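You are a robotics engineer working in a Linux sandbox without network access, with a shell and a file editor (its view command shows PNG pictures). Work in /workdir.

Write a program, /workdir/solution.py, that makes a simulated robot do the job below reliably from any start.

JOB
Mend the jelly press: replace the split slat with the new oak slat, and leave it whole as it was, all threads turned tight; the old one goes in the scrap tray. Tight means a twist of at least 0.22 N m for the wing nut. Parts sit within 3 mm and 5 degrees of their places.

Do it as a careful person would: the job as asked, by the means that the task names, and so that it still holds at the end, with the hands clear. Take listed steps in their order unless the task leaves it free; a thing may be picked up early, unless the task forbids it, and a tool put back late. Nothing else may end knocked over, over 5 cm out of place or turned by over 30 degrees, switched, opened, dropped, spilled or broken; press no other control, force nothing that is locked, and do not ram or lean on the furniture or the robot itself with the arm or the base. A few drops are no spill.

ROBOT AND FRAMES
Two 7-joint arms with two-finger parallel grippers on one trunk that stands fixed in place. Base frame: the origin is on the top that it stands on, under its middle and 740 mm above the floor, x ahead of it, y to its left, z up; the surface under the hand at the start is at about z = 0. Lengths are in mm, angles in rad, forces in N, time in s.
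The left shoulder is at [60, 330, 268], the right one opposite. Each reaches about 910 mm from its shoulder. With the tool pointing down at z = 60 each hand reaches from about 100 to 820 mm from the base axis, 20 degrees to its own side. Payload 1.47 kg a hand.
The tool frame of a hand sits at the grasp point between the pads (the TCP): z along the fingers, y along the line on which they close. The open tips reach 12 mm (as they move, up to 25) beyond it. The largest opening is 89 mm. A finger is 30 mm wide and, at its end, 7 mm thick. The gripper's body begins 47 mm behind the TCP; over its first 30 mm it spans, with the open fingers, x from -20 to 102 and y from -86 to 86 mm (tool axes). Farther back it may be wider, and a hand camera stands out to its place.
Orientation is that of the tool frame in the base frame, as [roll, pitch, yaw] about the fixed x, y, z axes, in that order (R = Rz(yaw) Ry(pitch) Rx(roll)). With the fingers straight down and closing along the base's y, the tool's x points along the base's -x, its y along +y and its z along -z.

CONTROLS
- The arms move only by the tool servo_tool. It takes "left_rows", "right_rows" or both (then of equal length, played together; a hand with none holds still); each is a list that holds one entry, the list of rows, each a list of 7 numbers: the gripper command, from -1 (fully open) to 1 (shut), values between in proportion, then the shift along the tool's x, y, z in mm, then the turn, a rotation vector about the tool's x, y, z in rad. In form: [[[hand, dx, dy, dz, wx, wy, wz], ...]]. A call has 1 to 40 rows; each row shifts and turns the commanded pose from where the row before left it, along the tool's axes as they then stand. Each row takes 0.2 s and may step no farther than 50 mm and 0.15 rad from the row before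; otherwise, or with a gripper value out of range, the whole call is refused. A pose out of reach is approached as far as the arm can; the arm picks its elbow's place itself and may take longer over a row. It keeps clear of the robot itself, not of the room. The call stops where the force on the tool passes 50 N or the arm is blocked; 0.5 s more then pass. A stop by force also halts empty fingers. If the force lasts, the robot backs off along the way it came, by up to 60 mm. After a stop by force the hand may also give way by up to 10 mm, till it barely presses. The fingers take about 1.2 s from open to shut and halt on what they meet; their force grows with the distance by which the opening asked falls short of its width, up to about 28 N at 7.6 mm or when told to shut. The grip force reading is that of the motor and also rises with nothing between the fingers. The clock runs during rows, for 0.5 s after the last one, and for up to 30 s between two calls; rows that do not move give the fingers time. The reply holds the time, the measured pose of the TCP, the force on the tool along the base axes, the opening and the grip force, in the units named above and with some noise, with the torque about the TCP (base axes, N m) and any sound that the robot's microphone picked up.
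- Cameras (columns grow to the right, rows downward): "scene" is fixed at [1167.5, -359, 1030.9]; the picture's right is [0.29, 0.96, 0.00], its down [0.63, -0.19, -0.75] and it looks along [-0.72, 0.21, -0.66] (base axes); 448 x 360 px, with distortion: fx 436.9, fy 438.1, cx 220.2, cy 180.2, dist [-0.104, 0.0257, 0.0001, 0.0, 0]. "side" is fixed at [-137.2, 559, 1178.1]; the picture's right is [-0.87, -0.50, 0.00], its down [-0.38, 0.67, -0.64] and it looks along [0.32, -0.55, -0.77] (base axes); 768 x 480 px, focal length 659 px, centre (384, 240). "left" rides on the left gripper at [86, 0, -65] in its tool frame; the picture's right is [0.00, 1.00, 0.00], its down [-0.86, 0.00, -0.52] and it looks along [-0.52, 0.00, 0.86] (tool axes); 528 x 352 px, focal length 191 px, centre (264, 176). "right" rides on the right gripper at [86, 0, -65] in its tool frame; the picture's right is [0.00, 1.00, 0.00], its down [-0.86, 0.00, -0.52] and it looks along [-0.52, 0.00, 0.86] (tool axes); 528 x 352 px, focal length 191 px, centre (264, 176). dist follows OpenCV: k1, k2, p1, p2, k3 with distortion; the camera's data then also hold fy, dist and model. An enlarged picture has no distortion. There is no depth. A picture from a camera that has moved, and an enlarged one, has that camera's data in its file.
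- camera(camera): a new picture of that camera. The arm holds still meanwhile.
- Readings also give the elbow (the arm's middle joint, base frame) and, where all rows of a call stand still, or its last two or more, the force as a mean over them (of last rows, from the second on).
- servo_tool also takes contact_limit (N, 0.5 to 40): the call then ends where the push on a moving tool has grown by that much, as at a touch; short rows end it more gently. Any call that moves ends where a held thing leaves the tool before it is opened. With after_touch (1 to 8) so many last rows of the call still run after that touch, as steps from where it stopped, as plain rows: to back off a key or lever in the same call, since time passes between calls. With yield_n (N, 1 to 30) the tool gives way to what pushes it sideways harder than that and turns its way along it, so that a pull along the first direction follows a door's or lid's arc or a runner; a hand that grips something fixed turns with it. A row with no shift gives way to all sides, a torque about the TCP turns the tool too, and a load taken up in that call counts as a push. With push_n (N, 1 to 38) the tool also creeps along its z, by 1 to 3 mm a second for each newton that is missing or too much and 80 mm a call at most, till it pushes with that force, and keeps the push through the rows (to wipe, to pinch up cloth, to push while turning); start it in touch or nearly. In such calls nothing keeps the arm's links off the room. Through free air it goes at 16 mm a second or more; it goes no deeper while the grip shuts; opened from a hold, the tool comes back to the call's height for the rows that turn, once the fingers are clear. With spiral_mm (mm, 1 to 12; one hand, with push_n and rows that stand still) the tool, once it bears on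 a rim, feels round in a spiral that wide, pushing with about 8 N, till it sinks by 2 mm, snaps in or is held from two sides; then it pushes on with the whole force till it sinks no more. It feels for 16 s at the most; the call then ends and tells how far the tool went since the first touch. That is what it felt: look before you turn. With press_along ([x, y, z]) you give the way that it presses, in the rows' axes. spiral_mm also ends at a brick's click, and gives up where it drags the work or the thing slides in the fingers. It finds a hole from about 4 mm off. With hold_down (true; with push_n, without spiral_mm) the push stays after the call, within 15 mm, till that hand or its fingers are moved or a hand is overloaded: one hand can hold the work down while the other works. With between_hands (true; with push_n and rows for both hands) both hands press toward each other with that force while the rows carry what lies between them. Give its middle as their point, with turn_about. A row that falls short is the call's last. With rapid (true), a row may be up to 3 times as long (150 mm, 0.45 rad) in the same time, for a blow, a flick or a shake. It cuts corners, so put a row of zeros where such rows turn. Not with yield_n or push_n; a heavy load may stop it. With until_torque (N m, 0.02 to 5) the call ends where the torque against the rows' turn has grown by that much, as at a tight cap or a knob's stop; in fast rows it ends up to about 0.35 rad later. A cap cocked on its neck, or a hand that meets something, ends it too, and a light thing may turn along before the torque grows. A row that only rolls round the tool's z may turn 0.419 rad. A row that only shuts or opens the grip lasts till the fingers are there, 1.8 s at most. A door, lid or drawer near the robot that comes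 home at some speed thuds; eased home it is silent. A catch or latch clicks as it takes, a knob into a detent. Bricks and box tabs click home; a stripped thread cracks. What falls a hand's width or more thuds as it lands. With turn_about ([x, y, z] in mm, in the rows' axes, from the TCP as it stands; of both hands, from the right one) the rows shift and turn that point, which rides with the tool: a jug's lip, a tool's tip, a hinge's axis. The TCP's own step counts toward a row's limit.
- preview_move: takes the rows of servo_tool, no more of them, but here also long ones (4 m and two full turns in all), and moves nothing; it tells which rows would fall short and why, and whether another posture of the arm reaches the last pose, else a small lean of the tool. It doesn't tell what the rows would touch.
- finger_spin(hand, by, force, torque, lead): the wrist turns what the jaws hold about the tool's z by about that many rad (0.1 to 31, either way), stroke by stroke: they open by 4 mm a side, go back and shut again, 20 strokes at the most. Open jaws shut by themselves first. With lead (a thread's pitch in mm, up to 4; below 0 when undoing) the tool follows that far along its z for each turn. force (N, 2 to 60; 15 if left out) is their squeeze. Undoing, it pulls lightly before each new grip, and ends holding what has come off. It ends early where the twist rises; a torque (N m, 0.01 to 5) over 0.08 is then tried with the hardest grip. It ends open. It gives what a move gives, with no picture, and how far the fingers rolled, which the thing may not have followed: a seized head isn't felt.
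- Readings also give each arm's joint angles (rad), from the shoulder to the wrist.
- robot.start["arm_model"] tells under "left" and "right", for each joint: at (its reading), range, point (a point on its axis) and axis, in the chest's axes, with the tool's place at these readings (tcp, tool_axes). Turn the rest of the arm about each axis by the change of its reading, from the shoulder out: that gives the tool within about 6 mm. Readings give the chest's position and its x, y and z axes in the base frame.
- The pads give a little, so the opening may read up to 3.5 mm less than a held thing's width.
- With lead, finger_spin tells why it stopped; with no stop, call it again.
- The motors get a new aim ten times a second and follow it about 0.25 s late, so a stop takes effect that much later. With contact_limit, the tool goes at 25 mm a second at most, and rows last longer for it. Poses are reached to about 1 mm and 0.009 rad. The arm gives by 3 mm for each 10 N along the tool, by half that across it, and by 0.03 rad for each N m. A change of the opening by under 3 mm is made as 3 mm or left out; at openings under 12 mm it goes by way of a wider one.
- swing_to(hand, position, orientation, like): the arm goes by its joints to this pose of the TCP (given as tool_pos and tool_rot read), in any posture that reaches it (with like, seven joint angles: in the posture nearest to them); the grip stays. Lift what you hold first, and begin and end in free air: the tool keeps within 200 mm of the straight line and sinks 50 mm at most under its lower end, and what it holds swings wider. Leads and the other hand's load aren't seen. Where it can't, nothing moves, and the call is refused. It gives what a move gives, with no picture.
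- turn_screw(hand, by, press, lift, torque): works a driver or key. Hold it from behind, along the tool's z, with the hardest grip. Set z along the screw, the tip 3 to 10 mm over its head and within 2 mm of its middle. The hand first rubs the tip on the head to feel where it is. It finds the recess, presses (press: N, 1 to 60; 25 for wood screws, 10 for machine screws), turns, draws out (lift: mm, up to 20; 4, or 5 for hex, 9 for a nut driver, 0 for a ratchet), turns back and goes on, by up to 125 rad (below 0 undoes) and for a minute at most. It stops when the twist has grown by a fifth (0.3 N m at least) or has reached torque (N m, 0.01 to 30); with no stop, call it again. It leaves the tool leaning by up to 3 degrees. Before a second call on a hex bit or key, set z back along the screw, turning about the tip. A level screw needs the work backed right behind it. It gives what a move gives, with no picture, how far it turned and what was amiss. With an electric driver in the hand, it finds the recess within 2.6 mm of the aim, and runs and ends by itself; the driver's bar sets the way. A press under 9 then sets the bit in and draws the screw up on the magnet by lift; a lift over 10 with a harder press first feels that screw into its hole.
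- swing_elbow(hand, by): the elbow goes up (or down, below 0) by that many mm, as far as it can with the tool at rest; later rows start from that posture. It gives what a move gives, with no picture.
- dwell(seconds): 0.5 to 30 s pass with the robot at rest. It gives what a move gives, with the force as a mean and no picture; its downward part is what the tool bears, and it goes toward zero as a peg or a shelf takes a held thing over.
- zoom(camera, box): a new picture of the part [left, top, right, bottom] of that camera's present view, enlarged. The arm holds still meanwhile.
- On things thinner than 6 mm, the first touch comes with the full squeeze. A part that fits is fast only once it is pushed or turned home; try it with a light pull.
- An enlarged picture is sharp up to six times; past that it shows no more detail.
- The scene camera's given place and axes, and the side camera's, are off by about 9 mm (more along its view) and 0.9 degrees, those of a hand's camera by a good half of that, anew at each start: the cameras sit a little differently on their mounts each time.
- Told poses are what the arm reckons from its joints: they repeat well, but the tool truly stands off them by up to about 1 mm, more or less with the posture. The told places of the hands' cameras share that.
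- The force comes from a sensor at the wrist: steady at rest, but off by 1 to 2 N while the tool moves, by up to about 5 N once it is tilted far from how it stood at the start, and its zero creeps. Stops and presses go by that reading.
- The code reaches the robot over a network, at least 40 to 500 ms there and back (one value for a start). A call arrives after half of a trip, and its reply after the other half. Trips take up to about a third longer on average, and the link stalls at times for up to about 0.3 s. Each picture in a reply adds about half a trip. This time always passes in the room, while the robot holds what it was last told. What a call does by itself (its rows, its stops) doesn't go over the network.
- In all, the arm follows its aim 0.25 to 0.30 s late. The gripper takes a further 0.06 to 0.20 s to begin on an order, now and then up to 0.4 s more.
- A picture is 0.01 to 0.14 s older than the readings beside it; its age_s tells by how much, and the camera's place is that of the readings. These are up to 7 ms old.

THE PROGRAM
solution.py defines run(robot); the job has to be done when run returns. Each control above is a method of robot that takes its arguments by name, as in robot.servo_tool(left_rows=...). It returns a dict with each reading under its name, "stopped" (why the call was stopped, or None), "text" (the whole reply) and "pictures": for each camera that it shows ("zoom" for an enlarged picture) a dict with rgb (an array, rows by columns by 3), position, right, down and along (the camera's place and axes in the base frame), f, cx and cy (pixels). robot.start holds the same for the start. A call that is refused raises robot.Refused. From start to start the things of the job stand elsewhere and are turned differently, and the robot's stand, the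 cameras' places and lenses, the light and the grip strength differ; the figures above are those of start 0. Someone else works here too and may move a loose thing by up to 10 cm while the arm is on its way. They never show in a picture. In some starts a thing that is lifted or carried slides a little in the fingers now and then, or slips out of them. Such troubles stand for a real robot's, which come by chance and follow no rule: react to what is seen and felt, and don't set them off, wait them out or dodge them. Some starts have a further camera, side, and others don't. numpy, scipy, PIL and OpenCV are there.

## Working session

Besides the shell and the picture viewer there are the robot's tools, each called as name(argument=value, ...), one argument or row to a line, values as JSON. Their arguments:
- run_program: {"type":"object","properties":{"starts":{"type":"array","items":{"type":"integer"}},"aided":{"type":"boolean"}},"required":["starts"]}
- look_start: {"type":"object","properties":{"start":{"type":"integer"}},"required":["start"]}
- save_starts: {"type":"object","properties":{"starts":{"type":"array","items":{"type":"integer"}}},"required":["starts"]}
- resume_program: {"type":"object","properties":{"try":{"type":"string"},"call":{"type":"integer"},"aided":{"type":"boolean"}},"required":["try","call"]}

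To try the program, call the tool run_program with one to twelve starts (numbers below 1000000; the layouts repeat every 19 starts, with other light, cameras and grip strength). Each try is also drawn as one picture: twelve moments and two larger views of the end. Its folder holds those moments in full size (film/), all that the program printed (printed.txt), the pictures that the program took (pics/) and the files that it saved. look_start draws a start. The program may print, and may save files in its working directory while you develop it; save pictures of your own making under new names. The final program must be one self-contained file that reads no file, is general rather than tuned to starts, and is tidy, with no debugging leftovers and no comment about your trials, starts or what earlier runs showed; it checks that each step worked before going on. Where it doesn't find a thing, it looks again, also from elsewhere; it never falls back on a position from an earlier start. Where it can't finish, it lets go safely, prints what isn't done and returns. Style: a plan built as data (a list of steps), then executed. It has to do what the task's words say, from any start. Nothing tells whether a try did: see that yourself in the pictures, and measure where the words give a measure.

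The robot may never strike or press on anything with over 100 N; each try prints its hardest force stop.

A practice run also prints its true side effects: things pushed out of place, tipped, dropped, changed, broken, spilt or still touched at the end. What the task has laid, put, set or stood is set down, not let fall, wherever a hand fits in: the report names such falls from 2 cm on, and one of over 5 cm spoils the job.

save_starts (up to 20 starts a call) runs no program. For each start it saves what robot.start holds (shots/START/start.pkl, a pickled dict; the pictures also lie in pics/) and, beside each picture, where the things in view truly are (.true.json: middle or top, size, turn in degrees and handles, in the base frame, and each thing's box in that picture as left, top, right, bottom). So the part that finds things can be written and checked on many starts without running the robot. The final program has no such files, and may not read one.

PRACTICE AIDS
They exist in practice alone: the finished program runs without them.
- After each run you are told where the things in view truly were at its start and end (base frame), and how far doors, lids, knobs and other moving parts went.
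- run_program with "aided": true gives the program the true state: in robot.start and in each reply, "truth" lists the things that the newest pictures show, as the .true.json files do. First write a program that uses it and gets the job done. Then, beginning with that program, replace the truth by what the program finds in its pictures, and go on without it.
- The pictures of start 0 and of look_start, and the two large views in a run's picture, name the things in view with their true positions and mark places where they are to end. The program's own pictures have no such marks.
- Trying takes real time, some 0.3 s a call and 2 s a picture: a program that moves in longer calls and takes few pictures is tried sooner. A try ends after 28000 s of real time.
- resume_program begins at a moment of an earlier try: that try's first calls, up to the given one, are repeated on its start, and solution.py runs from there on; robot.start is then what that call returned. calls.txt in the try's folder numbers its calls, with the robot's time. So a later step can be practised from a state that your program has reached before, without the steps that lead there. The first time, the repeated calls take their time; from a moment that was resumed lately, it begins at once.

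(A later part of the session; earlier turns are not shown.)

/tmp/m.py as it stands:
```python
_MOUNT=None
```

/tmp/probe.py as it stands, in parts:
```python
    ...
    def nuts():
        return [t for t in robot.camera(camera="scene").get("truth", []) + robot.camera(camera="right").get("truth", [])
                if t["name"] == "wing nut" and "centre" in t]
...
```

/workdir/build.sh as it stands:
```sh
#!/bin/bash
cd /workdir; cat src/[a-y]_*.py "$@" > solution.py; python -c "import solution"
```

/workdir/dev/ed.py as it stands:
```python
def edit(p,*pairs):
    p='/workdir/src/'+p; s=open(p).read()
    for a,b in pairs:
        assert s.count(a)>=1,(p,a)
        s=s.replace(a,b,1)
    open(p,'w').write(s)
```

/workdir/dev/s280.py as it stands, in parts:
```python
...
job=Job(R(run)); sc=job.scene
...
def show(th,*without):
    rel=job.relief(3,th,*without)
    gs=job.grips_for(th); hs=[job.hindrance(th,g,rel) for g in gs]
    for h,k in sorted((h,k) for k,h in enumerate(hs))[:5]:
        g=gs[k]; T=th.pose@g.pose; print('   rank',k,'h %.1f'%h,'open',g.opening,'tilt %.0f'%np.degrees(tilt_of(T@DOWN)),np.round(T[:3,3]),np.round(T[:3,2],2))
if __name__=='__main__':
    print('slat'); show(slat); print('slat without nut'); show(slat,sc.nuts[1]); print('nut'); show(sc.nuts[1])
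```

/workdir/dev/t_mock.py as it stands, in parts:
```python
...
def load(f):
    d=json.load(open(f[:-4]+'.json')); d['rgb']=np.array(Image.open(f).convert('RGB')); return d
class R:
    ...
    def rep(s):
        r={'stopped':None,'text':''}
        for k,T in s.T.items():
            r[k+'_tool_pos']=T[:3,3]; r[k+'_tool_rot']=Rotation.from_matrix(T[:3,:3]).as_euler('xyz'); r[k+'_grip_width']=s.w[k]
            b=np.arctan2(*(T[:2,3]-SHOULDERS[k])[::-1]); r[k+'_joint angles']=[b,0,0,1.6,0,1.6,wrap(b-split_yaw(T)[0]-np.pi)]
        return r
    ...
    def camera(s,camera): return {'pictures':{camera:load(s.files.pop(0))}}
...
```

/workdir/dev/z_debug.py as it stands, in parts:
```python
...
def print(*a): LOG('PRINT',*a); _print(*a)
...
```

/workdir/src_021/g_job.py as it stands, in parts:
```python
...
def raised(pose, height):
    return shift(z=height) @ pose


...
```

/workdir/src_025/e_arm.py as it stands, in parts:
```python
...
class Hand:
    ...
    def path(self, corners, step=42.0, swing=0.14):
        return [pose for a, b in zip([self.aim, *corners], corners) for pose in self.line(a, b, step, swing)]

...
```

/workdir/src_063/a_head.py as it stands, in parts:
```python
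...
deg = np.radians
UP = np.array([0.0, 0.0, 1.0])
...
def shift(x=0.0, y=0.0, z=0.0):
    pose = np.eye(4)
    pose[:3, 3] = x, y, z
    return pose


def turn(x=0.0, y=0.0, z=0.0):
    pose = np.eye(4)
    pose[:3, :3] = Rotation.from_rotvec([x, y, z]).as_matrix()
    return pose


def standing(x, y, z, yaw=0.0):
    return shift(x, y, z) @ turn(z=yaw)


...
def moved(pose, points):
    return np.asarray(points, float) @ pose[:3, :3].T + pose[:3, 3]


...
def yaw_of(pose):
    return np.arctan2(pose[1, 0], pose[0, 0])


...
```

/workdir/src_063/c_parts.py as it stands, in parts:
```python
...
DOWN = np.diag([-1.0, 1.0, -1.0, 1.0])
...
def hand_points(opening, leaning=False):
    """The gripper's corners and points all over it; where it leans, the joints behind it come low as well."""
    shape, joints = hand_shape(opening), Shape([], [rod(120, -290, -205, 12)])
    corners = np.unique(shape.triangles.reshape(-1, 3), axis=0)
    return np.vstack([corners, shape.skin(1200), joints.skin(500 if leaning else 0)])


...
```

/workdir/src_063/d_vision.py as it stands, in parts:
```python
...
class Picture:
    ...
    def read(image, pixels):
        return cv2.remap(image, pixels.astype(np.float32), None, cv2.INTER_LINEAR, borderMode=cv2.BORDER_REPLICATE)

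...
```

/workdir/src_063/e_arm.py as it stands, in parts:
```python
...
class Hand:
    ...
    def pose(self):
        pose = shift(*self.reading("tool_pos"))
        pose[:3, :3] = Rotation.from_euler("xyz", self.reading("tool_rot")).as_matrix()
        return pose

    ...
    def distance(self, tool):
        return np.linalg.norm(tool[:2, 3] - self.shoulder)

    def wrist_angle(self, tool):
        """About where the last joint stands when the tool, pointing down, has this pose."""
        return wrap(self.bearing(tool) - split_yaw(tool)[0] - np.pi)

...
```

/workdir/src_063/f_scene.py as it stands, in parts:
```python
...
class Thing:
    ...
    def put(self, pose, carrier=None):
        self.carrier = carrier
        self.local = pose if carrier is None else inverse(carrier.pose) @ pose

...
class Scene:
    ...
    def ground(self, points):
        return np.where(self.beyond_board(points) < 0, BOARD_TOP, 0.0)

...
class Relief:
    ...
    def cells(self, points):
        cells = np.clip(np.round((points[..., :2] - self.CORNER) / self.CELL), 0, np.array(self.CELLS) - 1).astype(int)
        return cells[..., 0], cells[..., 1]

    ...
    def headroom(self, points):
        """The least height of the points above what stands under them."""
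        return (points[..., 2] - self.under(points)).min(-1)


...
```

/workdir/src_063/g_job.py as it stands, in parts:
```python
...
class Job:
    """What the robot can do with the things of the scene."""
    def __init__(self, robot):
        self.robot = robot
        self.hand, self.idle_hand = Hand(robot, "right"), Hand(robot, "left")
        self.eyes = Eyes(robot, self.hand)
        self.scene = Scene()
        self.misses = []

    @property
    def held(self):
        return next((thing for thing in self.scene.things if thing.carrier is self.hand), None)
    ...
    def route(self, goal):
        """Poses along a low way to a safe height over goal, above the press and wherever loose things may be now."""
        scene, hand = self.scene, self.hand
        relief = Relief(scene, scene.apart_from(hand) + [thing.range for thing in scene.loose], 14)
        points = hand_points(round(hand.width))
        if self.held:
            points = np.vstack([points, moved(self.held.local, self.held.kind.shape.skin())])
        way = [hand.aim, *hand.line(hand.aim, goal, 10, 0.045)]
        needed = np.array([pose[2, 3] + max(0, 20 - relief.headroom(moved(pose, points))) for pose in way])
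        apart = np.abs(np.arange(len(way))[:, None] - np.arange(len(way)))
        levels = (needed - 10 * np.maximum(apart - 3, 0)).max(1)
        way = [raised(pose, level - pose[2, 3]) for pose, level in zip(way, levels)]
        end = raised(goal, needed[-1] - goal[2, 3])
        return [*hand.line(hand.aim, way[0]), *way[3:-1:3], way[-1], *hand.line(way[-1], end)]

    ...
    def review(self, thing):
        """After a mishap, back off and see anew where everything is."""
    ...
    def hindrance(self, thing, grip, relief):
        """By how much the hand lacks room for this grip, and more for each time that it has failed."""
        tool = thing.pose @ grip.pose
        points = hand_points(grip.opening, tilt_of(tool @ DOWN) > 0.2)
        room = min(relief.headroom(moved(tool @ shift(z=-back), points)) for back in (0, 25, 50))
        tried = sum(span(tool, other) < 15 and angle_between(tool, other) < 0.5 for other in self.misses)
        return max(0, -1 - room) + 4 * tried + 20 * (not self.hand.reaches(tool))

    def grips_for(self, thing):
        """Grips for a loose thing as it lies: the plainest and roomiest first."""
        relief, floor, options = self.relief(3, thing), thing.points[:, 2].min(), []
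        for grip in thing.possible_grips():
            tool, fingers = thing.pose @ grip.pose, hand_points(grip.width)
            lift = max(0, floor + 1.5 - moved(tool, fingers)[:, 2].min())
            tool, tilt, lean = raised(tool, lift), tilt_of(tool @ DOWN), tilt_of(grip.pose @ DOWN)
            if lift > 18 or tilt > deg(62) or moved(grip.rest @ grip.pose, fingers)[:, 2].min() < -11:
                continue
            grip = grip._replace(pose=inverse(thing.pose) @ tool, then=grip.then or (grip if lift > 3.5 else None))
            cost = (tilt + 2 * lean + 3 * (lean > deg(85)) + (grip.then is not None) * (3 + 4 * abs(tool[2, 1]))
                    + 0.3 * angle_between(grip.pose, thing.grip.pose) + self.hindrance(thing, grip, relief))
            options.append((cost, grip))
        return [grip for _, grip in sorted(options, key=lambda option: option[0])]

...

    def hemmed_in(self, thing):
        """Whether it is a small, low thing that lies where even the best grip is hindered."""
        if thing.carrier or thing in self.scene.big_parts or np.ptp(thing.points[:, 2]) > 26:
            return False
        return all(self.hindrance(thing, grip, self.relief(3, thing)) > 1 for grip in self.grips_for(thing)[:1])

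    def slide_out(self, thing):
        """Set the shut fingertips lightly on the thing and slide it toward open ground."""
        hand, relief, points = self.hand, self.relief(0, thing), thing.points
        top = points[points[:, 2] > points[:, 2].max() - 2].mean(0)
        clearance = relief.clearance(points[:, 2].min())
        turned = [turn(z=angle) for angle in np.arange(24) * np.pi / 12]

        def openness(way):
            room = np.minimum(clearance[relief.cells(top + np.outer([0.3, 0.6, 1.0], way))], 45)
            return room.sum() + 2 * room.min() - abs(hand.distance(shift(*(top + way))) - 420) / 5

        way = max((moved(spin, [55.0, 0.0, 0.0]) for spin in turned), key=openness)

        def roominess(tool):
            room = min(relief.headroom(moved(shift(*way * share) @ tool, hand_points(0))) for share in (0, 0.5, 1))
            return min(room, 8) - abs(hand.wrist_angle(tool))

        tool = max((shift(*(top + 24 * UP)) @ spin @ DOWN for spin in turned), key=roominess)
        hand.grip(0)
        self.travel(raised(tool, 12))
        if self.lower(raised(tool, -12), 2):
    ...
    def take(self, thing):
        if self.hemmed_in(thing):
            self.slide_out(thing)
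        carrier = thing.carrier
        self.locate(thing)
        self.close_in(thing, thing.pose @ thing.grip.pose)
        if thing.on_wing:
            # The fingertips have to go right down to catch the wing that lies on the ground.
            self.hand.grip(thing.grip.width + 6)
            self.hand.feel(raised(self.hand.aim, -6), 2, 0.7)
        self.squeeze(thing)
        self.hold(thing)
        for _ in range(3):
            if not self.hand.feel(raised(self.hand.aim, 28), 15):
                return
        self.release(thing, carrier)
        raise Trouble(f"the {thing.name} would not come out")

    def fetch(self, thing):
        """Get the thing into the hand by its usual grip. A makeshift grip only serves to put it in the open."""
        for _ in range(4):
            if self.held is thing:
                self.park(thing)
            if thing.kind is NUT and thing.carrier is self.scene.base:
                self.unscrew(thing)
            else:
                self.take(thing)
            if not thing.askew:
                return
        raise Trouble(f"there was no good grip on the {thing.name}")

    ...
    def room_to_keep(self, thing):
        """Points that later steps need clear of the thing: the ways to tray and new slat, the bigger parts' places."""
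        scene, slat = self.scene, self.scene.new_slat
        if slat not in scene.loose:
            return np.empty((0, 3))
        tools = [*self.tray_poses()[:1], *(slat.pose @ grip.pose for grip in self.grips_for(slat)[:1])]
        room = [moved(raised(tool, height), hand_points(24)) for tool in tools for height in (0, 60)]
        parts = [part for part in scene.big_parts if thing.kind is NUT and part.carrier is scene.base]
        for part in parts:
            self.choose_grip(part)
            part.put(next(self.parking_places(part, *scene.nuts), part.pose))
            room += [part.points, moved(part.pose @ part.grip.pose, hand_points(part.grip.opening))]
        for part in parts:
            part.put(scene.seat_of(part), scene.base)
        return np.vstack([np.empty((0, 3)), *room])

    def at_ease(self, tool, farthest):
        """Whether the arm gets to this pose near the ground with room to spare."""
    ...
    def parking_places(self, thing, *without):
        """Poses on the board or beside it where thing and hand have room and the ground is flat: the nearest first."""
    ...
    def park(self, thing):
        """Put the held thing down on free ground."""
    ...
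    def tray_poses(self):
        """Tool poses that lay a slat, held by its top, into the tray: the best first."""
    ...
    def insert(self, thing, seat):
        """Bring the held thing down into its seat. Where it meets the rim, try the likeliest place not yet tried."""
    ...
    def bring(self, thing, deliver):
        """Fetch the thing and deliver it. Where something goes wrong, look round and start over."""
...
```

```bash
cd /workdir && cat src/c_parts.py src/e_arm.py; cat runs/063_start280/printed.txt | head -40
```

```text
# ---------------------------------------------------------------- the parts
# Each part's origin is the middle of its underside; its x runs along its length.

BOARD_HALF = np.array([325.0, 125.0])
BOARD_TOP = 12.0
TRAY_FLOOR = 4.0
POST_X = 87.0
THREAD_PITCH = 1.25
THREAD_LENGTH = 8.0
PAD = 16.0
DOWN = np.diag([-1.0, 1.0, -1.0, 1.0])


def decagon(*profile):
    """Like lathe, with ten flat sides at the profile's radii."""
    corners = [(radius / np.cos(np.pi / 10), z) for radius, z in profile]
    return moved(turn(z=np.pi / 10), lathe(*corners, sides=10))


def base_shape():
    half = np.array([[105, -28.5], [105, 28.5], [58.5, 72], [-58.5, 72]])
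    plate = np.vstack([half, -half])
    solids = [loft((plate, 0), (plate, 16)),
              lathe((66, 16), (69, 16), (69, 28), (66, 28)),
              decagon((50.5, 16), (55.4, 16), (55.4, 36), (50.5, 36)),
              decagon((0, 16), (41.6, 16), (41.6, 36), (0, 36))]
    for x in (-POST_X, POST_X):
        solids += [rod(6.9, 16, 167, 16, x), lathe((0, 167), (4, 167), (4, 192), (3.1, 193), (0, 193), x=x)]
    return Shape(solids, [rod(11, 16, 28, 8, x) for x in (-POST_X, POST_X)])


def yoke_shape():
    handle = moved(shift(z=109) @ turn(x=np.pi / 2), rod(3.9, -40, 40, 16))
    boss = lathe((0, 66), (14, 66), (12, 77), (0, 77), sides=24)
    holes = [rod(4.6, 65.9, 66.05, 16, x) for x in (-POST_X, POST_X)]
    bar, knob, plunger, spindle = block(100, 14, 54, 66), rod(9, 100, 116), rod(33, 0, 10, 32), rod(6, 10, 100, 8)
    return Shape([bar, boss, knob, handle, plunger, *holes], [spindle])


def nut_shape():
    outline = np.array([[6.4, 2.5], [18.8, 8.6], [18.8, 19.5], [17.2, 22], [10.9, 22], [6, 11.4]])
    wing = moved(turn(x=np.pi / 2), loft((outline, -2.4), (outline, 2.4)))
    hub = lathe((4.3, 0), (9, 0), (8.05, 12.2), (4.3, 12.2), sides=24)
    return Shape([hub, wing, moved(turn(z=np.pi), wing)], spacing=1.5)


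def tray_shape():
    rim = [(59.2, 49.2, 12.6, 24.85), (61.1, 51.1, 14.5, 24.85), (61.1, 51.1, 14.5, 25), (59.2, 49.2, 12.6, 25)]
    pan = [(0.2, 0.2, 0.1, 0), (57.6, 47.6, 12.5, 0), (59.7, 49.7, 12.5, 24.85), rim[0],
           (56.1, 46.1, 11.5, TRAY_FLOOR), (0.2, 0.2, 0.1, TRAY_FLOOR)]
    return Shape(*([np.array([rounded(*ring) for ring in rings])] for rings in (rim, pan)), spacing=4)


def hand_shape(opening):
    """The gripper with its camera and wrist, in the tool's frame."""
    tip, pad = np.sqrt(55 ** 2 - (opening / 2 - 9) ** 2) - 30, opening / 2
    solids = [block(29, 56, -120, -45, x=8), block(18, 30, -117, -76, x=-35), rod(52, -260, -115, 12),
              block(14, 14, -92, -69, x=92)]
    for side in (-1, 1):
        solids += [block(15.5, 4, tip - 48, tip + 0.5, y=side * (pad + 3.6)),
                   block(9, 8, tip - 56, tip - 9, y=side * (pad + 8)),
                   loft((oblong(15, 26, y=side * 36), -46), (oblong(15, 12, y=side * (pad + 16)), tip - 33))]
    return Shape([], solids)


@functools.lru_cache
def hand_points(opening, leaning=False):
    """The gripper's corners and points all over it; where it leans, the joints behind it come low as well."""
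    shape, joints = hand_shape(opening), Shape([], [rod(120, -290, -205, 12)])
    corners = np.unique(shape.triangles.reshape(-1, 3), axis=0)
    return np.vstack([corners, shape.skin(1200), joints.skin(500 if leaning else 0)])


def is_red(rgb):
    red, green, blue = np.moveaxis(rgb, -1, 0)
    return (red > 1.5 * green) & (red - green > 3 * (green - blue))


def is_blue(rgb):
    return rgb[..., 2] > 1.2 * rgb[..., 0]


def is_brass(rgb):
    red, green, blue = np.moveaxis(rgb, -1, 0)
    return (blue < 0.5 * green) & (red < 2.2 * green)


def is_oak(rgb):
    red, green, blue = np.moveaxis(rgb, -1, 0)
    return (red > 1.3 * blue) & (green > 1.08 * blue) & (red < 2.2 * green)


def is_grey(rgb):
    red, _, blue = np.moveaxis(rgb, -1, 0)
    return (red < 1.6 * blue + 10) & (blue < 1.35 * red + 5)


# looks: in how many turns about its z it looks the same (0 for all).
# rests: the ways it may come to lie, as tilts about its x after a turn about its z, in degrees.
# grips: the usual one comes first.
Kind = namedtuple("Kind", "shape colour looks rests grips fitting", defaults=[[(0, 0)], (), None])
# pose: the tool's, in the part's frame. opening: to come in with. width: to expect between the pads.
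# leans: the degrees by which the tool may lean about its closing line.
# rest, then: a makeshift grip only serves to put the part down in the pose rest, to be taken with the grip then.
Grip = namedtuple("Grip", "pose opening width leans rest then", defaults=[(0,), np.eye(4), None])
# How far it may be off in the fingers; the height over its seat to aim from; the depth and slack of the seat.
Fitting = namedtuple("Fitting", "play hover depth slack")


def from_above(height, yaw=0.0):
    return standing(0, 0, height, deg(yaw)) @ DOWN


def leaned(grip, lean):
    """The grip with the tool leaning by so many degrees about the line between the pads."""
    return grip._replace(pose=grip.pose @ shift(z=PAD) @ turn(y=deg(lean)) @ shift(z=-PAD))


SLAT_SHAPE = Shape([loft((oblong(11, 4), 0), (oblong(11, 4), 76), (oblong(9.2, 2.2), 80))], spacing=2)
END_FOR_END = shift(z=80) @ turn(y=np.pi)
HOOP_SHAPE = Shape([lathe((54, 0), (57, 0), (57, 17), (40, 17), (40, 12), (51, 12))], spacing=4)
COLLAR_SHAPE = Shape([lathe((36, 0), (39, 0), (39, 7), (45, 7), (45, 10), (52, 35), (49, 35), (42, 10), (36, 10))],
                     spacing=4)
RING_RESTS = [(0, 0), (12, 0), (25, 0), (40, 0)]
ALL_LEANS = (0, 20, 40, 55, 70, 90, 112, 135)

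BOARD = Kind(Shape([block(*BOARD_HALF, 0, BOARD_TOP)], spacing=8), is_oak, 2)
BASE = Kind(base_shape(), is_red, 2)
TRAY = Kind(tray_shape(), is_blue, 2)
HOLDER = Kind(Shape([block(22, 15.8, 0, 16)], spacing=2), is_oak, 2)
SLAT = Kind(SLAT_SHAPE, is_oak, 2, [(0, 0), (90, 0), (90, 90), (72, 0), (108, 0)],
            [Grip(from_above(87), 20, 8, ALL_LEANS), Grip(from_above(80, 90), 33, 22, ALL_LEANS)],
            Fitting((0.5, 0.5, 5, 0.003, 0.003, 0.01), 90, 20, 0.45))
SPLIT_SLAT = SLAT._replace(colour=is_grey)
NUT = Kind(nut_shape(), is_brass, 2, [(0, 0), (55, 0), (95, 14), (95, -14), (118, 0), (150, 0), (180, 0)],
           [Grip(from_above(28), 32, 16.7, (0, 10, 20)), Grip(from_above(24, 90), 50, 37.3, (55,)),
            Grip(from_above(27.5, 90), 50, 37.3, (0, 20, 40, 94, 115, 135))],
           Fitting((0.05, 0.05, 5, 0.01, 0.01, 0.3), 30, 6, 1.0))
YOKE = Kind(yoke_shape(), is_red, 2, [(0, 0), (20, 90), (39, 90), (86, 0)],
            [Grip(from_above(126, 90), 46, 18, (0, 20, 45))],
            Fitting((3, 3, 5, 0.03, 0.03, 0.3), 42, 26, 1.2))
HOOP = Kind(HOOP_SHAPE, is_red, 0, RING_RESTS,
            [Grip(shift(y=-47.2) @ from_above(30), 38, 19)],
            Fitting((3, 3, 5, 0.05, 0.05, 1e-6), 32, 12, 1.5))
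COLLAR = Kind(COLLAR_SHAPE, is_grey, 0, RING_RESTS,
              [Grip(shift(0, -48.5, 38.5) @ turn(x=deg(11)) @ DOWN, 26, 5.3)],
              Fitting((3, 3, 5, 0.05, 0.05, 1e-6), 28, 7, 1.2))

# Where the parts sit, in the base's frame.
SLAT_SEATS = [turn(z=k * np.pi / 5) @ shift(0, -46, 16) for k in range(10)]
HOOP_SEAT, COLLAR_SEAT, YOKE_SEAT = shift(z=84), shift(z=94), shift(z=113)
NUT_SEATS = [shift(x, 0, 179) for x in (-POST_X, POST_X)]


# ---------------------------------------------------------------- the arm

SHOULDERS = {"left": np.array([60.0, 330.0]), "right": np.array([60.0, -330.0])}
FULL_OPENING = 89.0
WRIST_LIMIT = 2.9


def pointing(position, yaw):
    """A tool pose with the fingers down; at yaw 0 the camera is on the robot's side."""
    return standing(*position, yaw) @ DOWN


def split_yaw(tool):
    """A tool's orientation as a yaw and the lean that is left."""
    upright = tool @ DOWN
    yaw = np.arctan2(upright[1, 0] - upright[0, 1], upright[0, 0] + upright[1, 1])
    return yaw, rotvec(turn(z=-yaw) @ upright)


class Hand:
    """One arm: its commanded pose (aim), its readings and its moves."""

    def __init__(self, robot, side):
        self.robot, self.side, self.shoulder = robot, side, SHOULDERS[side]
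        self.reply = robot.start
        self.aim = self.pose
        self.opening = FULL_OPENING
        self.least_width = None

    def reading(self, name):
        return np.array(self.reply[f"{self.side}_{name}"], float)

    @property
    def pose(self):
        pose = shift(*self.reading("tool_pos"))
        pose[:3, :3] = Rotation.from_euler("xyz", self.reading("tool_rot")).as_matrix()
        return pose

    @property
    def width(self):
        return float(self.reading("grip_width"))

    @property
    def wrist(self):
        return self.reading("joint angles")[6]

    @property
    def drift(self):
        """How far the shoulder's joints are from the plain posture, in which the elbow is in line with the tool."""
        first, _, third = self.reading("joint angles")[:3]
        return max(abs(first - self.bearing(self.pose)), abs(third))

    def bearing(self, tool):
        x, y = tool[:2, 3] - self.shoulder
        return np.arctan2(y, x)

    def distance(self, tool):
        return np.linalg.norm(tool[:2, 3] - self.shoulder)

    def wrist_angle(self, tool):
        """About where the last joint stands when the tool, pointing down, has this pose."""
        return wrap(self.bearing(tool) - split_yaw(tool)[0] - np.pi)

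    def reaches(self, tool, nearest=150, farthest=690):
        return nearest < self.distance(tool) < farthest and abs(self.wrist_angle(tool)) < WRIST_LIMIT

    def vantage(self, point, height, wrist):
        """A tool pose over the point, or as near to that as the arm gets with ease, with the last joint at wrist."""
        offset = np.array([np.clip(point[0], 220 + 0.3 * max(point[1], 0), 430), point[1]]) - self.shoulder
        distance = np.clip(np.linalg.norm(offset), 230, np.sqrt(665 ** 2 - (height - 40) ** 2))
        over = shift(*(self.shoulder + unit(offset) * distance), height)
        return pointing(over[:3, 3], self.bearing(over) - wrist - np.pi)

    def can_follow(self, poses):
        """Whether the arm could go from where it is through these poses."""
        rows = self.rows(self.aim, poses[::-(len(poses) // 40 + 1)][::-1])
        return "short" not in self.robot.preview_move(**{f"{self.side}_rows": [rows]})["text"]

    def line(self, start, goal, step=42.0, swing=0.14):
        """Poses along the straight way, but round the shoulder, turning the way that the wrist allows."""
        (yaw, lean), (last_yaw, last_lean) = split_yaw(start), split_yaw(goal)
        wrist, spin = self.wrist_angle(start), wrap(last_yaw - yaw)
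        if start is self.aim:
            wrist = self.wrist + wrap(wrist - self.wrist)
        wrist += self.bearing(goal) - self.bearing(start) - spin
        if abs(wrist) > np.pi and abs(spin) > 0.02:
            spin += 2 * np.pi * np.sign(wrist)
        way, bend = goal[:3, 3] - start[:3, 3], last_lean - lean

        def between(t):
            pose = standing(*(start[:3, 3] + way * t), yaw + spin * t) @ turn(*(lean + bend * t)) @ DOWN
            shortfall = min(self.distance(start), self.distance(goal), 260) - self.distance(pose)
            return shift(*max(shortfall, 0) * unit(pose[:2, 3] - self.shoulder)) @ pose

        speed = 20 * np.linalg.norm(np.diff([between(t)[:3, 3] for t in np.linspace(0, 1, 21)], axis=0), axis=1).max()
        count = int(np.ceil(max(speed / step - 1e-6, (abs(spin) + np.linalg.norm(bend)) / swing, 1)))
        return [between(t) for t in np.arange(1, count + 1) / count]

    def rows(self, start, poses):
        steps = [inverse(a) @ b for a, b in zip([start, *poses], poses)]
        return [[1 - 2 * self.opening / FULL_OPENING, *step[:3, 3].tolist(), *rotvec(step).tolist()] for step in steps]

    def play(self, poses, **options):
        """Send the tool through the poses. Tells whether it was stopped on the way."""
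        for first in range(0, len(poses), 40):
            part = poses[first:first + 40]
            self.reply = self.robot.servo_tool(**{f"{self.side}_rows": [self.rows(self.aim, part)]}, **options)
            miss = inverse(part[-1]) @ self.pose
            stopped = bool(self.reply["stopped"]) or np.linalg.norm(np.r_[miss[:3, 3] / 8, rotvec(miss) / 0.06]) > 1
            self.aim = self.pose if stopped else part[-1]
            if self.least_width and self.width < self.least_width:
                self.least_width = None
                raise Dropped("it slipped out of the fingers")
            if stopped:
                return True
        return False

    def follow(self, poses):
        """A move through free air."""
        if self.play(poses):
            raise Trouble("the arm was held up on its way")
        if np.linalg.norm((self.aim - self.pose)[:3, 3]) > 3:
            self.trim(1.0)

    def move(self, goal, step=42.0):
        self.follow(self.line(self.aim, goal, step))

    def swing(self, goal):
        """Go to goal by the joints, ending in the plain posture."""
        orientation = Rotation.from_matrix(goal[:3, :3]).as_euler("xyz")
        plain = [float(self.bearing(goal)), 0.0, 0.0, 1.6, 0.0, 1.6, float(self.wrist_angle(goal))]
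        self.reply = self.robot.swing_to(hand=self.side, position=goal[:3, 3].tolist(),
                                         orientation=orientation.tolist(), like=plain)
        self.aim = self.pose

    def settle(self, goal, within=0.8):
        """Move to goal, and correct where the tool stays farther off than that."""
        self.move(goal)
        for _ in range(3):
            if np.linalg.norm((goal - self.pose)[:3, 3]) < within:
                break
            self.trim(0.6)
            self.move(goal)

    def trim(self, share):
        """Take a share of the tool's present error into account in the moves that follow."""
        error = inverse(self.aim) @ self.pose
        self.aim = self.aim @ shift(*(share * error[:3, 3])) @ turn(*(share * rotvec(error)))

    def feel(self, goal, limit, step=4.0):
        """Move toward goal till the push grows by limit. Tells whether it touched something."""
        return self.play(self.line(self.aim, goal, step), contact_limit=limit)

    def slide(self, way, force):
        """Move along the level way while pushing down with that force."""
        self.play([self.aim] * 5 + self.line(self.aim, shift(*way) @ self.aim, 4), push_n=force)
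        self.aim = self.pose

    def rolled(self, angle, rise=0.0, swing=0.4):
        """Poses that turn the tool about its own axis, anticlockwise from above, rising as they turn."""
        count = int(abs(angle) / swing) + 1
        return [self.aim @ shift(z=-rise * t) @ turn(z=-angle * t) for t in np.arange(1, count + 1) / count]

    def roll(self, angle, rise=0.0, swing=0.4, **options):
        return self.play(self.rolled(angle, rise, swing), **options)

    def grip(self, opening):
        self.least_width = None
        if opening != self.opening:
            self.opening = opening
            self.play([self.aim])

    @property
    def twist(self):
        """The torque about the vertical."""
        return self.reading("ft_torque")[2]


split slat: it slipped out of the fingers
split slat: the split slat was not where it had been
split slat: the fingers met something beside the split slat
split slat: something stood in the way
split slat: something stood in the way
split slat: something stood in the way
split slat: something stood in the way
split slat: something stood in the way
Stopped: the split slat could not be brought. Not done: lay the split slat in the scrap tray; put in the new slat; put the hoop back; put the collar back; put the yoke back; screw the second wing nut on tight; screw the first wing nut on tight; look the press over
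```

```bash
cd /workdir && cat > /tmp/e1.py <<'EOF'
import sys; sys.path.insert(0,'dev')
from ed import edit
edit('g_job.py',
('''        self.misses = []

''','''        self.misses = []
        self.reserved = []

'''),
('''    def grips_for(self, thing):
        """Grips for a loose thing as it lies: the plainest and roomiest first."""
        relief, floor, options = self.relief(3, thing), thing.points[:, 2].min(), []
''','''    def grips_for(self, thing, *without):
        """Grips for a loose thing as it lies: the plainest and roomiest first."""
        relief, floor, options = self.relief(3, thing, *without), thing.points[:, 2].min(), []
'''),
('''    def hemmed_in(self, thing):
        """Whether it is a small, low thing that lies where even the best grip is hindered."""
        if thing.carrier or thing in self.scene.big_parts or np.ptp(thing.points[:, 2]) > 26:
            return False
        return all(self.hindrance(thing, grip, self.relief(3, thing)) > 1 for grip in self.grips_for(thing)[:1])

    def slide_out(self, thing):
        """Set the shut fingertips lightly on the thing and slide it toward open ground."""
        hand, relief, points = self.hand, self.relief(0, thing), thing.points
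        top = points[points[:, 2] > points[:, 2].max() - 2].mean(0)
        clearance = relief.clearance(points[:, 2].min())
        turned = [turn(z=angle) for angle in np.arange(24) * np.pi / 12]

        def openness(way):
            room = np.minimum(clearance[relief.cells(top + np.outer([0.3, 0.6, 1.0], way))], 45)
            return room.sum() + 2 * room.min() - abs(hand.distance(shift(*(top + way))) - 420) / 5

        way = max((moved(spin, [55.0, 0.0, 0.0]) for spin in turned), key=openness)

        def roominess(tool):
            room = min(relief.headroom(moved(shift(*way * share) @ tool, hand_points(0))) for share in (0, 0.5, 1))
            return min(room, 8) - abs(hand.wrist_angle(tool))

        tool = max((shift(*(top + 24 * UP)) @ spin @ DOWN for spin in turned), key=roominess)
        hand.grip(0)
''','''    def hemmed_in(self, thing, *without):
        """Whether it is a loose thing that lies where even the best grip is hindered."""
        if thing.carrier:
            return False
        relief = self.relief(3, thing, *without)
        return all(self.hindrance(thing, grip, relief) > 1 for grip in self.grips_for(thing, *without)[:1])

    def clear_round(self, thing):
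        """Where it is another loose part that keeps the hand from the thing, put that one somewhere else."""
        scene = self.scene
        for other in [*scene.nuts, *scene.big_parts]:
            if other is thing or other.carrier or self.hemmed_in(thing, other) or self.hemmed_in(other):
                continue
            grip = self.grips_for(thing, other)[0]
            tools = [thing.pose @ grip.pose @ shift(z=-back) for back in (0, 50)]
            self.reserved = [moved(tool, hand_points(grip.opening, True)) for tool in tools]
            try:
                return self.bring(other, self.park)
            finally:
                self.reserved = []

    def slide_out(self, thing):
        """Where they have room, set the shut fingertips lightly on the thing and slide it toward open ground."""
        hand, relief, points = self.hand, self.relief(0, thing), thing.points
        tops = points[points[:, 2] > points[:, 2].max() - 2]
        top = tops.mean(0)
        outward = tops[np.linalg.norm(tops - top, axis=1).argmax()] - top
        clearance = relief.clearance(points[:, 2].min())
        turned = [turn(z=angle) for angle in np.arange(24) * np.pi / 12]

        def openness(way):
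            room = np.minimum(clearance[relief.cells(top + np.outer([0.3, 0.6, 1.0], way))], 45)
            return room.sum() + 2 * room.min() - abs(hand.distance(shift(*(top + way))) - 420) / 5

        way = max((moved(spin, [55.0, 0.0, 0.0]) for spin in turned), key=openness)

        def room_for(tool):
            return min(relief.headroom(moved(shift(*way * share) @ tool, hand_points(0))) for share in (0, 0.5, 1))

        tools = [shift(*(top + share * outward + 24 * UP)) @ spin @ DOWN for share in (0, -0.6, 0.6) for spin in turned]
        tool = max(tools, key=lambda tool: min(room_for(tool), 8) - abs(hand.wrist_angle(tool)))
        if room_for(tool) < -3:
            return
        hand.grip(0)
'''),
('''        if self.hemmed_in(thing):
            self.slide_out(thing)
        carrier''','''        if self.hemmed_in(thing):
            self.clear_round(thing)
        if np.ptp(thing.points[:, 2]) < 26 and thing not in self.scene.big_parts and self.hemmed_in(thing):
            self.slide_out(thing)
        carrier'''),
('''            if self.held is thing:
                self.park(thing)
            if thing.kind''','''            if self.held:
                self.park(self.held)
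            if thing.kind'''),
('''        if slat not in scene.loose:
            return np.empty((0, 3))
        tools = [*self.tray_poses()[:1], *(slat.pose @ grip.pose for grip in self.grips_for(slat)[:1])]
        room = [moved(raised(tool, height), hand_points(24)) for tool in tools for height in (0, 60)]
''','''        room = [np.empty((0, 3)), *self.reserved]
        if slat not in scene.loose:
            return np.vstack(room)
        tools = [*self.tray_poses()[:1], *(slat.pose @ grip.pose for grip in self.grips_for(slat)[:1])]
        room += [moved(raised(tool, height), hand_points(24)) for tool in tools for height in (0, 60)]
'''),
('''        return np.vstack([np.empty((0, 3)), *room])

    def at_ease''','''        return np.vstack(room)

    def at_ease'''),
)
EOF
python /tmp/e1.py && ./build.sh && python dev/lint.py; cat dev/t_mock.py; sed -n 300,345p runs/063_start280/calls.txt | cut -c1-200
```

```text
"""Replays the pictures of a run through the first three steps, with an arm that simply follows its rows."""
import sys,glob,json,pickle,time; sys.path.insert(0,'.')
import solution as S
from solution import *
from PIL import Image
def load(f):
    d=json.load(open(f[:-4]+'.json')); d['rgb']=np.array(Image.open(f).convert('RGB')); return d
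class R:
    class Refused(Exception): pass
    def __init__(s,run):
        s.files=[f for f in sorted(glob.glob(run+'/pics/*.png')) if '/000_' not in f]
        first=load(run+'/pics/000_right.png'); cam=Picture(first,np.eye(4)).told
        mount=shift(86,0,-65); mount[:3,:3]=Rotation.from_matrix(np.c_[[0,1,0],[-.857,0,-.515],[-.515,0,.857]]).as_matrix()
        s.T={'right':cam@inverse(mount),'left':pointing((339,196,480),0)}; s.w={'right':89,'left':89}
        s.start=s.rep(); s.start['pictures']={'right':first}
    def rep(s):
        r={'stopped':None,'text':''}
        for k,T in s.T.items():
            r[k+'_tool_pos']=T[:3,3]; r[k+'_tool_rot']=Rotation.from_matrix(T[:3,:3]).as_euler('xyz'); r[k+'_grip_width']=s.w[k]
            b=np.arctan2(*(T[:2,3]-SHOULDERS[k])[::-1]); r[k+'_joint angles']=[b,0,0,1.6,0,1.6,wrap(b-split_yaw(T)[0]-np.pi)]
        return r
    def servo_tool(s,**k):
        for side in s.T:
            for row in k.get(side+'_rows',[[]])[0]: s.T[side]=s.T[side]@shift(*row[1:4])@turn(*row[4:]); s.w[side]=(1-row[0])*44.5
        return s.rep()
    def camera(s,camera): return {'pictures':{camera:load(s.files.pop(0))}}
    def zoom(s,camera,box): return {'pictures':{'zoom':load(s.files.pop(0))}}
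for run in sys.argv[1:]:
    t=time.time(); job=Job(R(run))
    for _,a,*args in plan(job)[:3]: a(*args)
    sc=job.scene; print(run,*[np.round(x.pose[:2,3]) for x in (sc.base,sc.tray,sc.new_slat)],'%.0fs'%(time.time()-t),flush=True)
300 527.2 s zoom
301 529.6 s servo_tool
302 530.0 s zoom
303 531.5 s servo_tool
304 531.7 s zoom
305 537.0 s servo_tool
306 537.2 s zoom
307 547.4 s servo_tool
308 547.6 s zoom
309 551.3 s servo_tool
310 551.5 s zoom
311 558.0 s servo_tool
312 558.2 s zoom
313 561.2 s servo_tool
314 561.4 s zoom
315 563.7 s servo_tool
316 563.9 s zoom
317 565.4 s servo_tool
318 565.6 s zoom
319 569.9 s servo_tool
320 570.1 s zoom
321 575.6 s servo_tool
322 575.9 s zoom
323 578.2 s servo_tool
324 578.4 s zoom
325 584.7 s servo_tool
326 584.9 s zoom
327 588.4 s servo_tool
328 588.6 s zoom
329 590.1 s servo_tool
330 593.5 s servo_tool
331 599.2 s servo_tool
332 602.9 s servo_tool
333 604.1 s servo_tool
334 608.6 s servo_tool
335 609.6 s servo_tool
336 610.9 s servo_tool
337 614.9 s servo_tool
338 615.1 s zoom
339 615.6 s preview_move
340 617.0 s servo_tool
341 621.8 s servo_tool
342 625.7 s servo_tool
343 625.9 s zoom
344 628.4 s servo_tool
345 631.8 s servo_tool
```

```bash
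cd /workdir && ls -d runs/*/ | while read d; do n=$(ls $d/state_1*.pkl $d/*/state_1*.pkl 2>/dev/null | wc -l); [ $n -gt 0 ] && echo -n "$d:$n "; done | tr ' ' '\n' | tail -60 | tr '\n' ' '; cat > /tmp/s2.py <<'EOF'
exec(open('dev/s280.py').read().split("if __name__")[0])
print('hemmed',job.hemmed_in(slat),job.hemmed_in(slat,sc.nuts[1]),job.hemmed_in(sc.nuts[1]))
nut=sc.nuts[1]
def fake(other,deliver):
    print('bring',other.name)
    other.grip=job.grips_for(other)[0]; job.hand.reply=dict(job.hand.reply); 
    T=other.pose@other.grip.pose; job.robot.T['right']=T; job.hand.reply=job.robot.rep(); other.put(other.pose,job.hand)
    for p in itertools.islice(job.parking_places(other),3):
        print(np.round(p[:3,3]),np.degrees(yaw_of(p)))
    other.put(next(job.parking_places(other)))
job.bring=fake
t=time.time(); job.clear_round(slat); print(time.time()-t,'hemmed after',job.hemmed_in(slat)); show(slat)
EOF
python /tmp/s2.py
```

```text
runs/025_start2/:7 runs/025_start21/:7 runs/025_start25/:7 runs/025_start31/:7 runs/025_start32/:7 runs/025_start36/:7 runs/025_start37/:7 runs/025_start7/:7 runs/026_start38/:1 runs/026_start41/:1 runs/026_start43/:1 runs/026_start46/:1 runs/027_start39/:1 runs/027_start45/:6 runs/027_start48/:3 runs/027_start49/:1 runs/029_start56/:7 runs/029_start57/:7 runs/029_start58/:7 runs/029_start59/:7 runs/029_start60/:7 runs/029_start61/:7 runs/029_start62/:7 runs/029_start63/:7 runs/029_start64/:7 runs/037_start53/:7 runs/037_start71/:7 runs/037_start72/:7 runs/037_start73/:7 runs/037_start74/:7 runs/037_start75/:7 runs/037_start76/:7 runs/037_start77/:7 runs/037_start78/:7 runs/037_start79/:7 runs/040_start114/:7 runs/040_start116/:7 runs/040_start117/:7 runs/040_start120/:7 runs/040_start121/:7 runs/040_start122/:7 runs/040_start123/:7 runs/040_start124/:7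 runs/040_start135/:3 runs/040_start136/:7 runs/040_start154/:7 runs/040_start155/:7 runs/042_start116/:7 runs/042_start117/:7 runs/042_start125/:7 runs/042_start126/:7 runs/042_start127/:7 runs/042_start128/:7 runs/042_start129/:7 runs/042_start130/:7 runs/042_start131/:7 runs/042_start132/:7 runs/042_start133/:7 runs/042_start135/:7 runs/048_start227/:7 slat 0.8113207547169812 [269.48532061 -73.3546776   16.02121716] [[-1.700e-01  0.000e+00 -9.900e-01  3.089e+02]
 [-9.900e-01  1.000e-02  1.700e-01 -8.018e+01]
 [ 1.000e-02  1.000e+00 -0.000e+00  1.603e+01]
 [ 0.000e+00  0.000e+00  0.000e+00  1.000e+00]]
True [238.52940683 -97.64206859  12.24824877] -118.1657221066151
hemmed True False False
bring second wing nut
[ 234. -148.   12.] -58.15480816072474
[ 234. -148.   12.] 151.8451918392753
[423. -47.  12.] -118.15480816072473
0.5951747894287109 hemmed after False
   rank 0 h 0.0 open 33 tilt 1 [246. -69.  39.] [-0.   -0.01 -1.  ]
   rank 1 h 0.0 open 33 tilt 1 [246. -69.  39.] [-0.   -0.01 -1.  ]
   rank 2 h 78.3 open 33 tilt 22 [252. -70.  43.] [-0.37  0.05 -0.93]
   rank 3 h 122.3 open 33 tilt 22 [252. -70.  43.] [-0.37  0.05 -0.93]
   rank 4 h 132.2 open 33 tilt 20 [240. -68.  43.] [ 0.34 -0.07 -0.94]
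```

```bash
cd /workdir && cat > /tmp/s3.py <<'EOF'
import sys; sys.argv=sys.argv[:1]
exec(open('dev/t_mock.py').read())
import os,re
KINDS={k:v for k,v in vars(S).items() if isinstance(v,Kind)}
class U(pickle.Unpickler):
    def persistent_load(s,p): return None if p=='robot' else getattr(S,p[2:]) if p[:2]=='C:' else KINDS[p]
job=Job(R('runs/063_start280'))
for run in sorted(glob.glob('runs/04[028]_start*')+glob.glob('runs/037_start*')):
    out=[]
    for st in (10,11,12,13,14,15):
        f=glob.glob(run+'/state_%02d_*.pkl'%st)
        if not f: continue
        try: i,n,d,_=U(open(f[0],'rb')).load()
        except Exception as e: out.append('ERR %s'%e); break
        sc=job.scene=d['scene']; job.misses=[]
        th={10:sc.new_slat,11:sc.hoop,12:sc.collar,13:sc.yoke,14:sc.nuts[1],15:sc.nuts[0]}[st]
        th.grip=th.kind.grips[0]
        if th.carrier: continue
        g=job.grips_for(th)[0]; out.append('%.1f'%job.hindrance(th,g,job.relief(3,th)))
    print(run,out,flush=True)
EOF
python /tmp/s3.py 2>&1 | tail -60
```

```text
runs/037_start53 ['0.0', '0.0', '0.0', '0.0', '0.0', '0.0']
runs/037_start71 ['0.0', '0.0', '0.0', '0.0', '0.0', '0.0']
runs/037_start72 ['0.0', '0.0', '0.0', '0.0', '0.0', '0.0']
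runs/037_start73 ['0.0', '0.0', '0.0', '0.0', '0.0', '0.0']
runs/037_start74 ['0.0', '0.0', '0.0', '0.0', '0.0', '0.0']
runs/037_start75 ['0.0', '0.0', '0.0', '0.0', '0.0', '0.0']
runs/037_start76 ['0.0', '0.0', '0.0', '0.0', '0.0', '0.0']
runs/037_start77 ['0.0', '0.0', '0.0', '0.0', '0.0', '0.0']
runs/037_start78 ['0.0', '0.0', '0.0', '0.0', '0.0', '0.0']
runs/037_start79 ['0.0', '0.0', '0.0', '0.0', '0.0', '0.0']
runs/040_start114 ['0.0', '0.0', '0.0', '0.0', '0.0', '0.0']
runs/040_start116 ['0.0', '0.0', '0.0', '0.0', '0.0', '0.0']
runs/040_start117 ['0.0', '0.0', '0.0', '0.0', '0.0', '0.0']
runs/040_start120 ['0.0', '0.0', '0.0', '0.0', '0.0', '0.0']
runs/040_start121 ['0.0', '0.0', '0.0', '0.0', '0.0', '0.0']
runs/040_start122 ['0.0', '0.0', '0.0', '0.0', '0.0', '0.0']
runs/040_start123 ['0.0', '0.0', '0.0', '0.0', '0.0', '0.0']
runs/040_start124 ['0.0', '0.0', '0.0', '0.0', '0.0', '0.0']
runs/040_start135 ['0.0', '0.0', '0.0']
runs/040_start136 ['0.0', '0.0', '0.0', '0.0', '0.0', '0.0']
runs/040_start154 ['0.0', '0.0', '0.0', '0.0', '0.0', '0.0']
runs/040_start155 ['0.0', '0.0', '0.0', '0.0', '0.0', '0.0']
runs/042_start116 ['0.0', '0.0', '0.0', '0.0', '0.0', '0.0']
runs/042_start117 ['0.0', '0.0', '0.0', '0.0', '0.0', '0.0']
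runs/042_start125 ['0.0', '0.0', '0.0', '0.0', '0.0', '0.0']
runs/042_start126 ['0.0', '0.0', '0.0', '0.0', '0.0', '0.0']
runs/042_start127 ['0.0', '0.0', '0.0', '0.0', '0.0', '0.0']
runs/042_start128 ['0.0', '0.0', '0.0', '0.0', '0.0', '0.0']
runs/042_start129 ['0.0', '0.0', '0.0', '0.0', '0.0', '0.0']
runs/042_start130 ['0.0', '0.0', '0.0', '0.0', '0.0', '0.0']
runs/042_start131 ['0.0', '0.0', '0.0', '0.0', '0.0', '0.0']
runs/042_start132 ['0.0', '0.0', '0.0', '0.0', '0.0', '0.0']
runs/042_start133 ['0.0', '0.0', '0.0', '0.0', '0.0', '0.0']
runs/042_start135 ['0.0', '0.0', '0.0', '0.0', '0.0', '0.0']
runs/048_start227 ['0.0', '0.0', '0.0', '0.0', '0.0', '0.0']
```

```bash
cd /workdir && cat > dev/h_280.py <<'EOF'
_plan0=_plan
def _plan(job):
    sc=job.scene; h=job.hand; steps=_plan0(job)
    def setup():
        h.opening=h.width
        mount,*poses=[np.array(p) for p in _STATE]
        job.eyes.mount=mount
        for t,p in zip((sc.base,sc.board,sc.tray,sc.holder,sc.new_slat),poses): t.put(p)
        sc.yoke.put(standing(261,212,12,deg(-111))); sc.hoop.put(standing(232,-474,0)); sc.collar.put(standing(349,-410,0))
        sc.nuts[0].put(standing(393,168,12,deg(97))); sc.nuts[1].put(standing(232,-100,12,deg(-114)))
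        s=min(sc.slats,key=lambda s:np.linalg.norm(s.pose[:2,3]-[260,44])); sc.slats.remove(s); sc.things.remove(s); sc.seats[sc.new_slat]=sc.seats[sc.split_slat]=sc.seats.pop(s)
        sc.split_slat.put(standing(270,-70,12))
        job.review(sc.split_slat)
    return [('setup',setup)]+steps[9:]
_run2=run
def run(robot):
    robot.start['pictures']=robot.camera(camera='right')['pictures']
    _run2(robot)
EOF
python - <<'EOF'
import pickle
open('/tmp/m.py','w').write('_STATE=%r\n'%[p.tolist() for p in pickle.load(open('/tmp/s280.pkl','rb'))])
EOF
./build.sh dev/z_debug.py dev/h_280.py /tmp/m.py
```

```text
(no output)
```

resume_program(
  try="063_start280",
  call=328,
)

```text
start 280: the program ran to its end; ended at 1477 s after 517 calls; force stops 0; side effects: none; picture: runs/064_start280/film.png
truly, at the start (base frame, mm): jelly press base middle [306.0, 51.0, 109.0], turned -82.0 degrees; oak slat middle [273.0, -217.0, 52.0], turned -88.0 degrees; oak slat middle [273.0, 18.0, 68.0], turned -46.0 degrees; oak slat middle [298.0, 5.0, 68.0], turned -10.0 degrees; oak slat middle [347.0, 29.0, 68.0], turned 62.0 degrees; oak slat middle [351.0, 57.0, 68.0], turned 98.0 degrees; oak slat middle [339.0, 83.0, 68.0], turned 134.0 degrees; oak slat middle [313.0, 96.0, 68.0], turned 170.0 degrees; oak slat middle [265.0, 72.0, 68.0], turned -118.0 degrees; cage hoop middle [306.0, 51.0, 104.0], turned -82.0 degrees; filling collar middle [306.0, 51.0, 123.0], turned -82.0 degrees; press yoke middle [306.0, 51.0, 183.0], turned -82.0 degrees; wing nut middle [293.0, 137.0, 202.0], turned -82.0 degrees; wing nut middle [319.0, -36.0, 202.0], turned -82.0 degrees; split slat middle [260.0, 44.0, 68.0], turned -82.0 degrees; scrap tray inside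 top [379.0, -145.0, 16.0], turned 85.0 degrees
truly, at the end (base frame, mm): jelly press base middle [306.0, 52.0, 109.0], turned -82.0 degrees; oak slat middle [261.0, 46.0, 68.0], turned -82.0 degrees; oak slat middle [273.0, 20.0, 68.0], turned -46.0 degrees; oak slat middle [298.0, 7.0, 68.0], turned -10.0 degrees; oak slat middle [347.0, 31.0, 68.0], turned 62.0 degrees; oak slat middle [352.0, 59.0, 68.0], turned 98.0 degrees; oak slat middle [339.0, 84.0, 68.0], turned 134.0 degrees; oak slat middle [314.0, 98.0, 68.0], turned 170.0 degrees; oak slat middle [266.0, 74.0, 68.0], turned -118.0 degrees; cage hoop middle [306.0, 53.0, 104.0], turned -72.0 degrees; filling collar middle [307.0, 53.0, 123.0], turned -159.0 degrees; press yoke middle [306.0, 53.0, 183.0], turned -82.0 degrees; wing nut middle [294.0, 138.0, 202.0], turned -66.0 degrees; wing nut middle [318.0, -34.0, 202.0], turned -76.0 degrees; split slat middle [381.0, -145.0, 27.0], turned 157.0 degrees; scrap tray inside top [379.0, -144.0, 16.0], turned 85.0 degrees
second wing nut: the fingers met something beside the second wing nut
```

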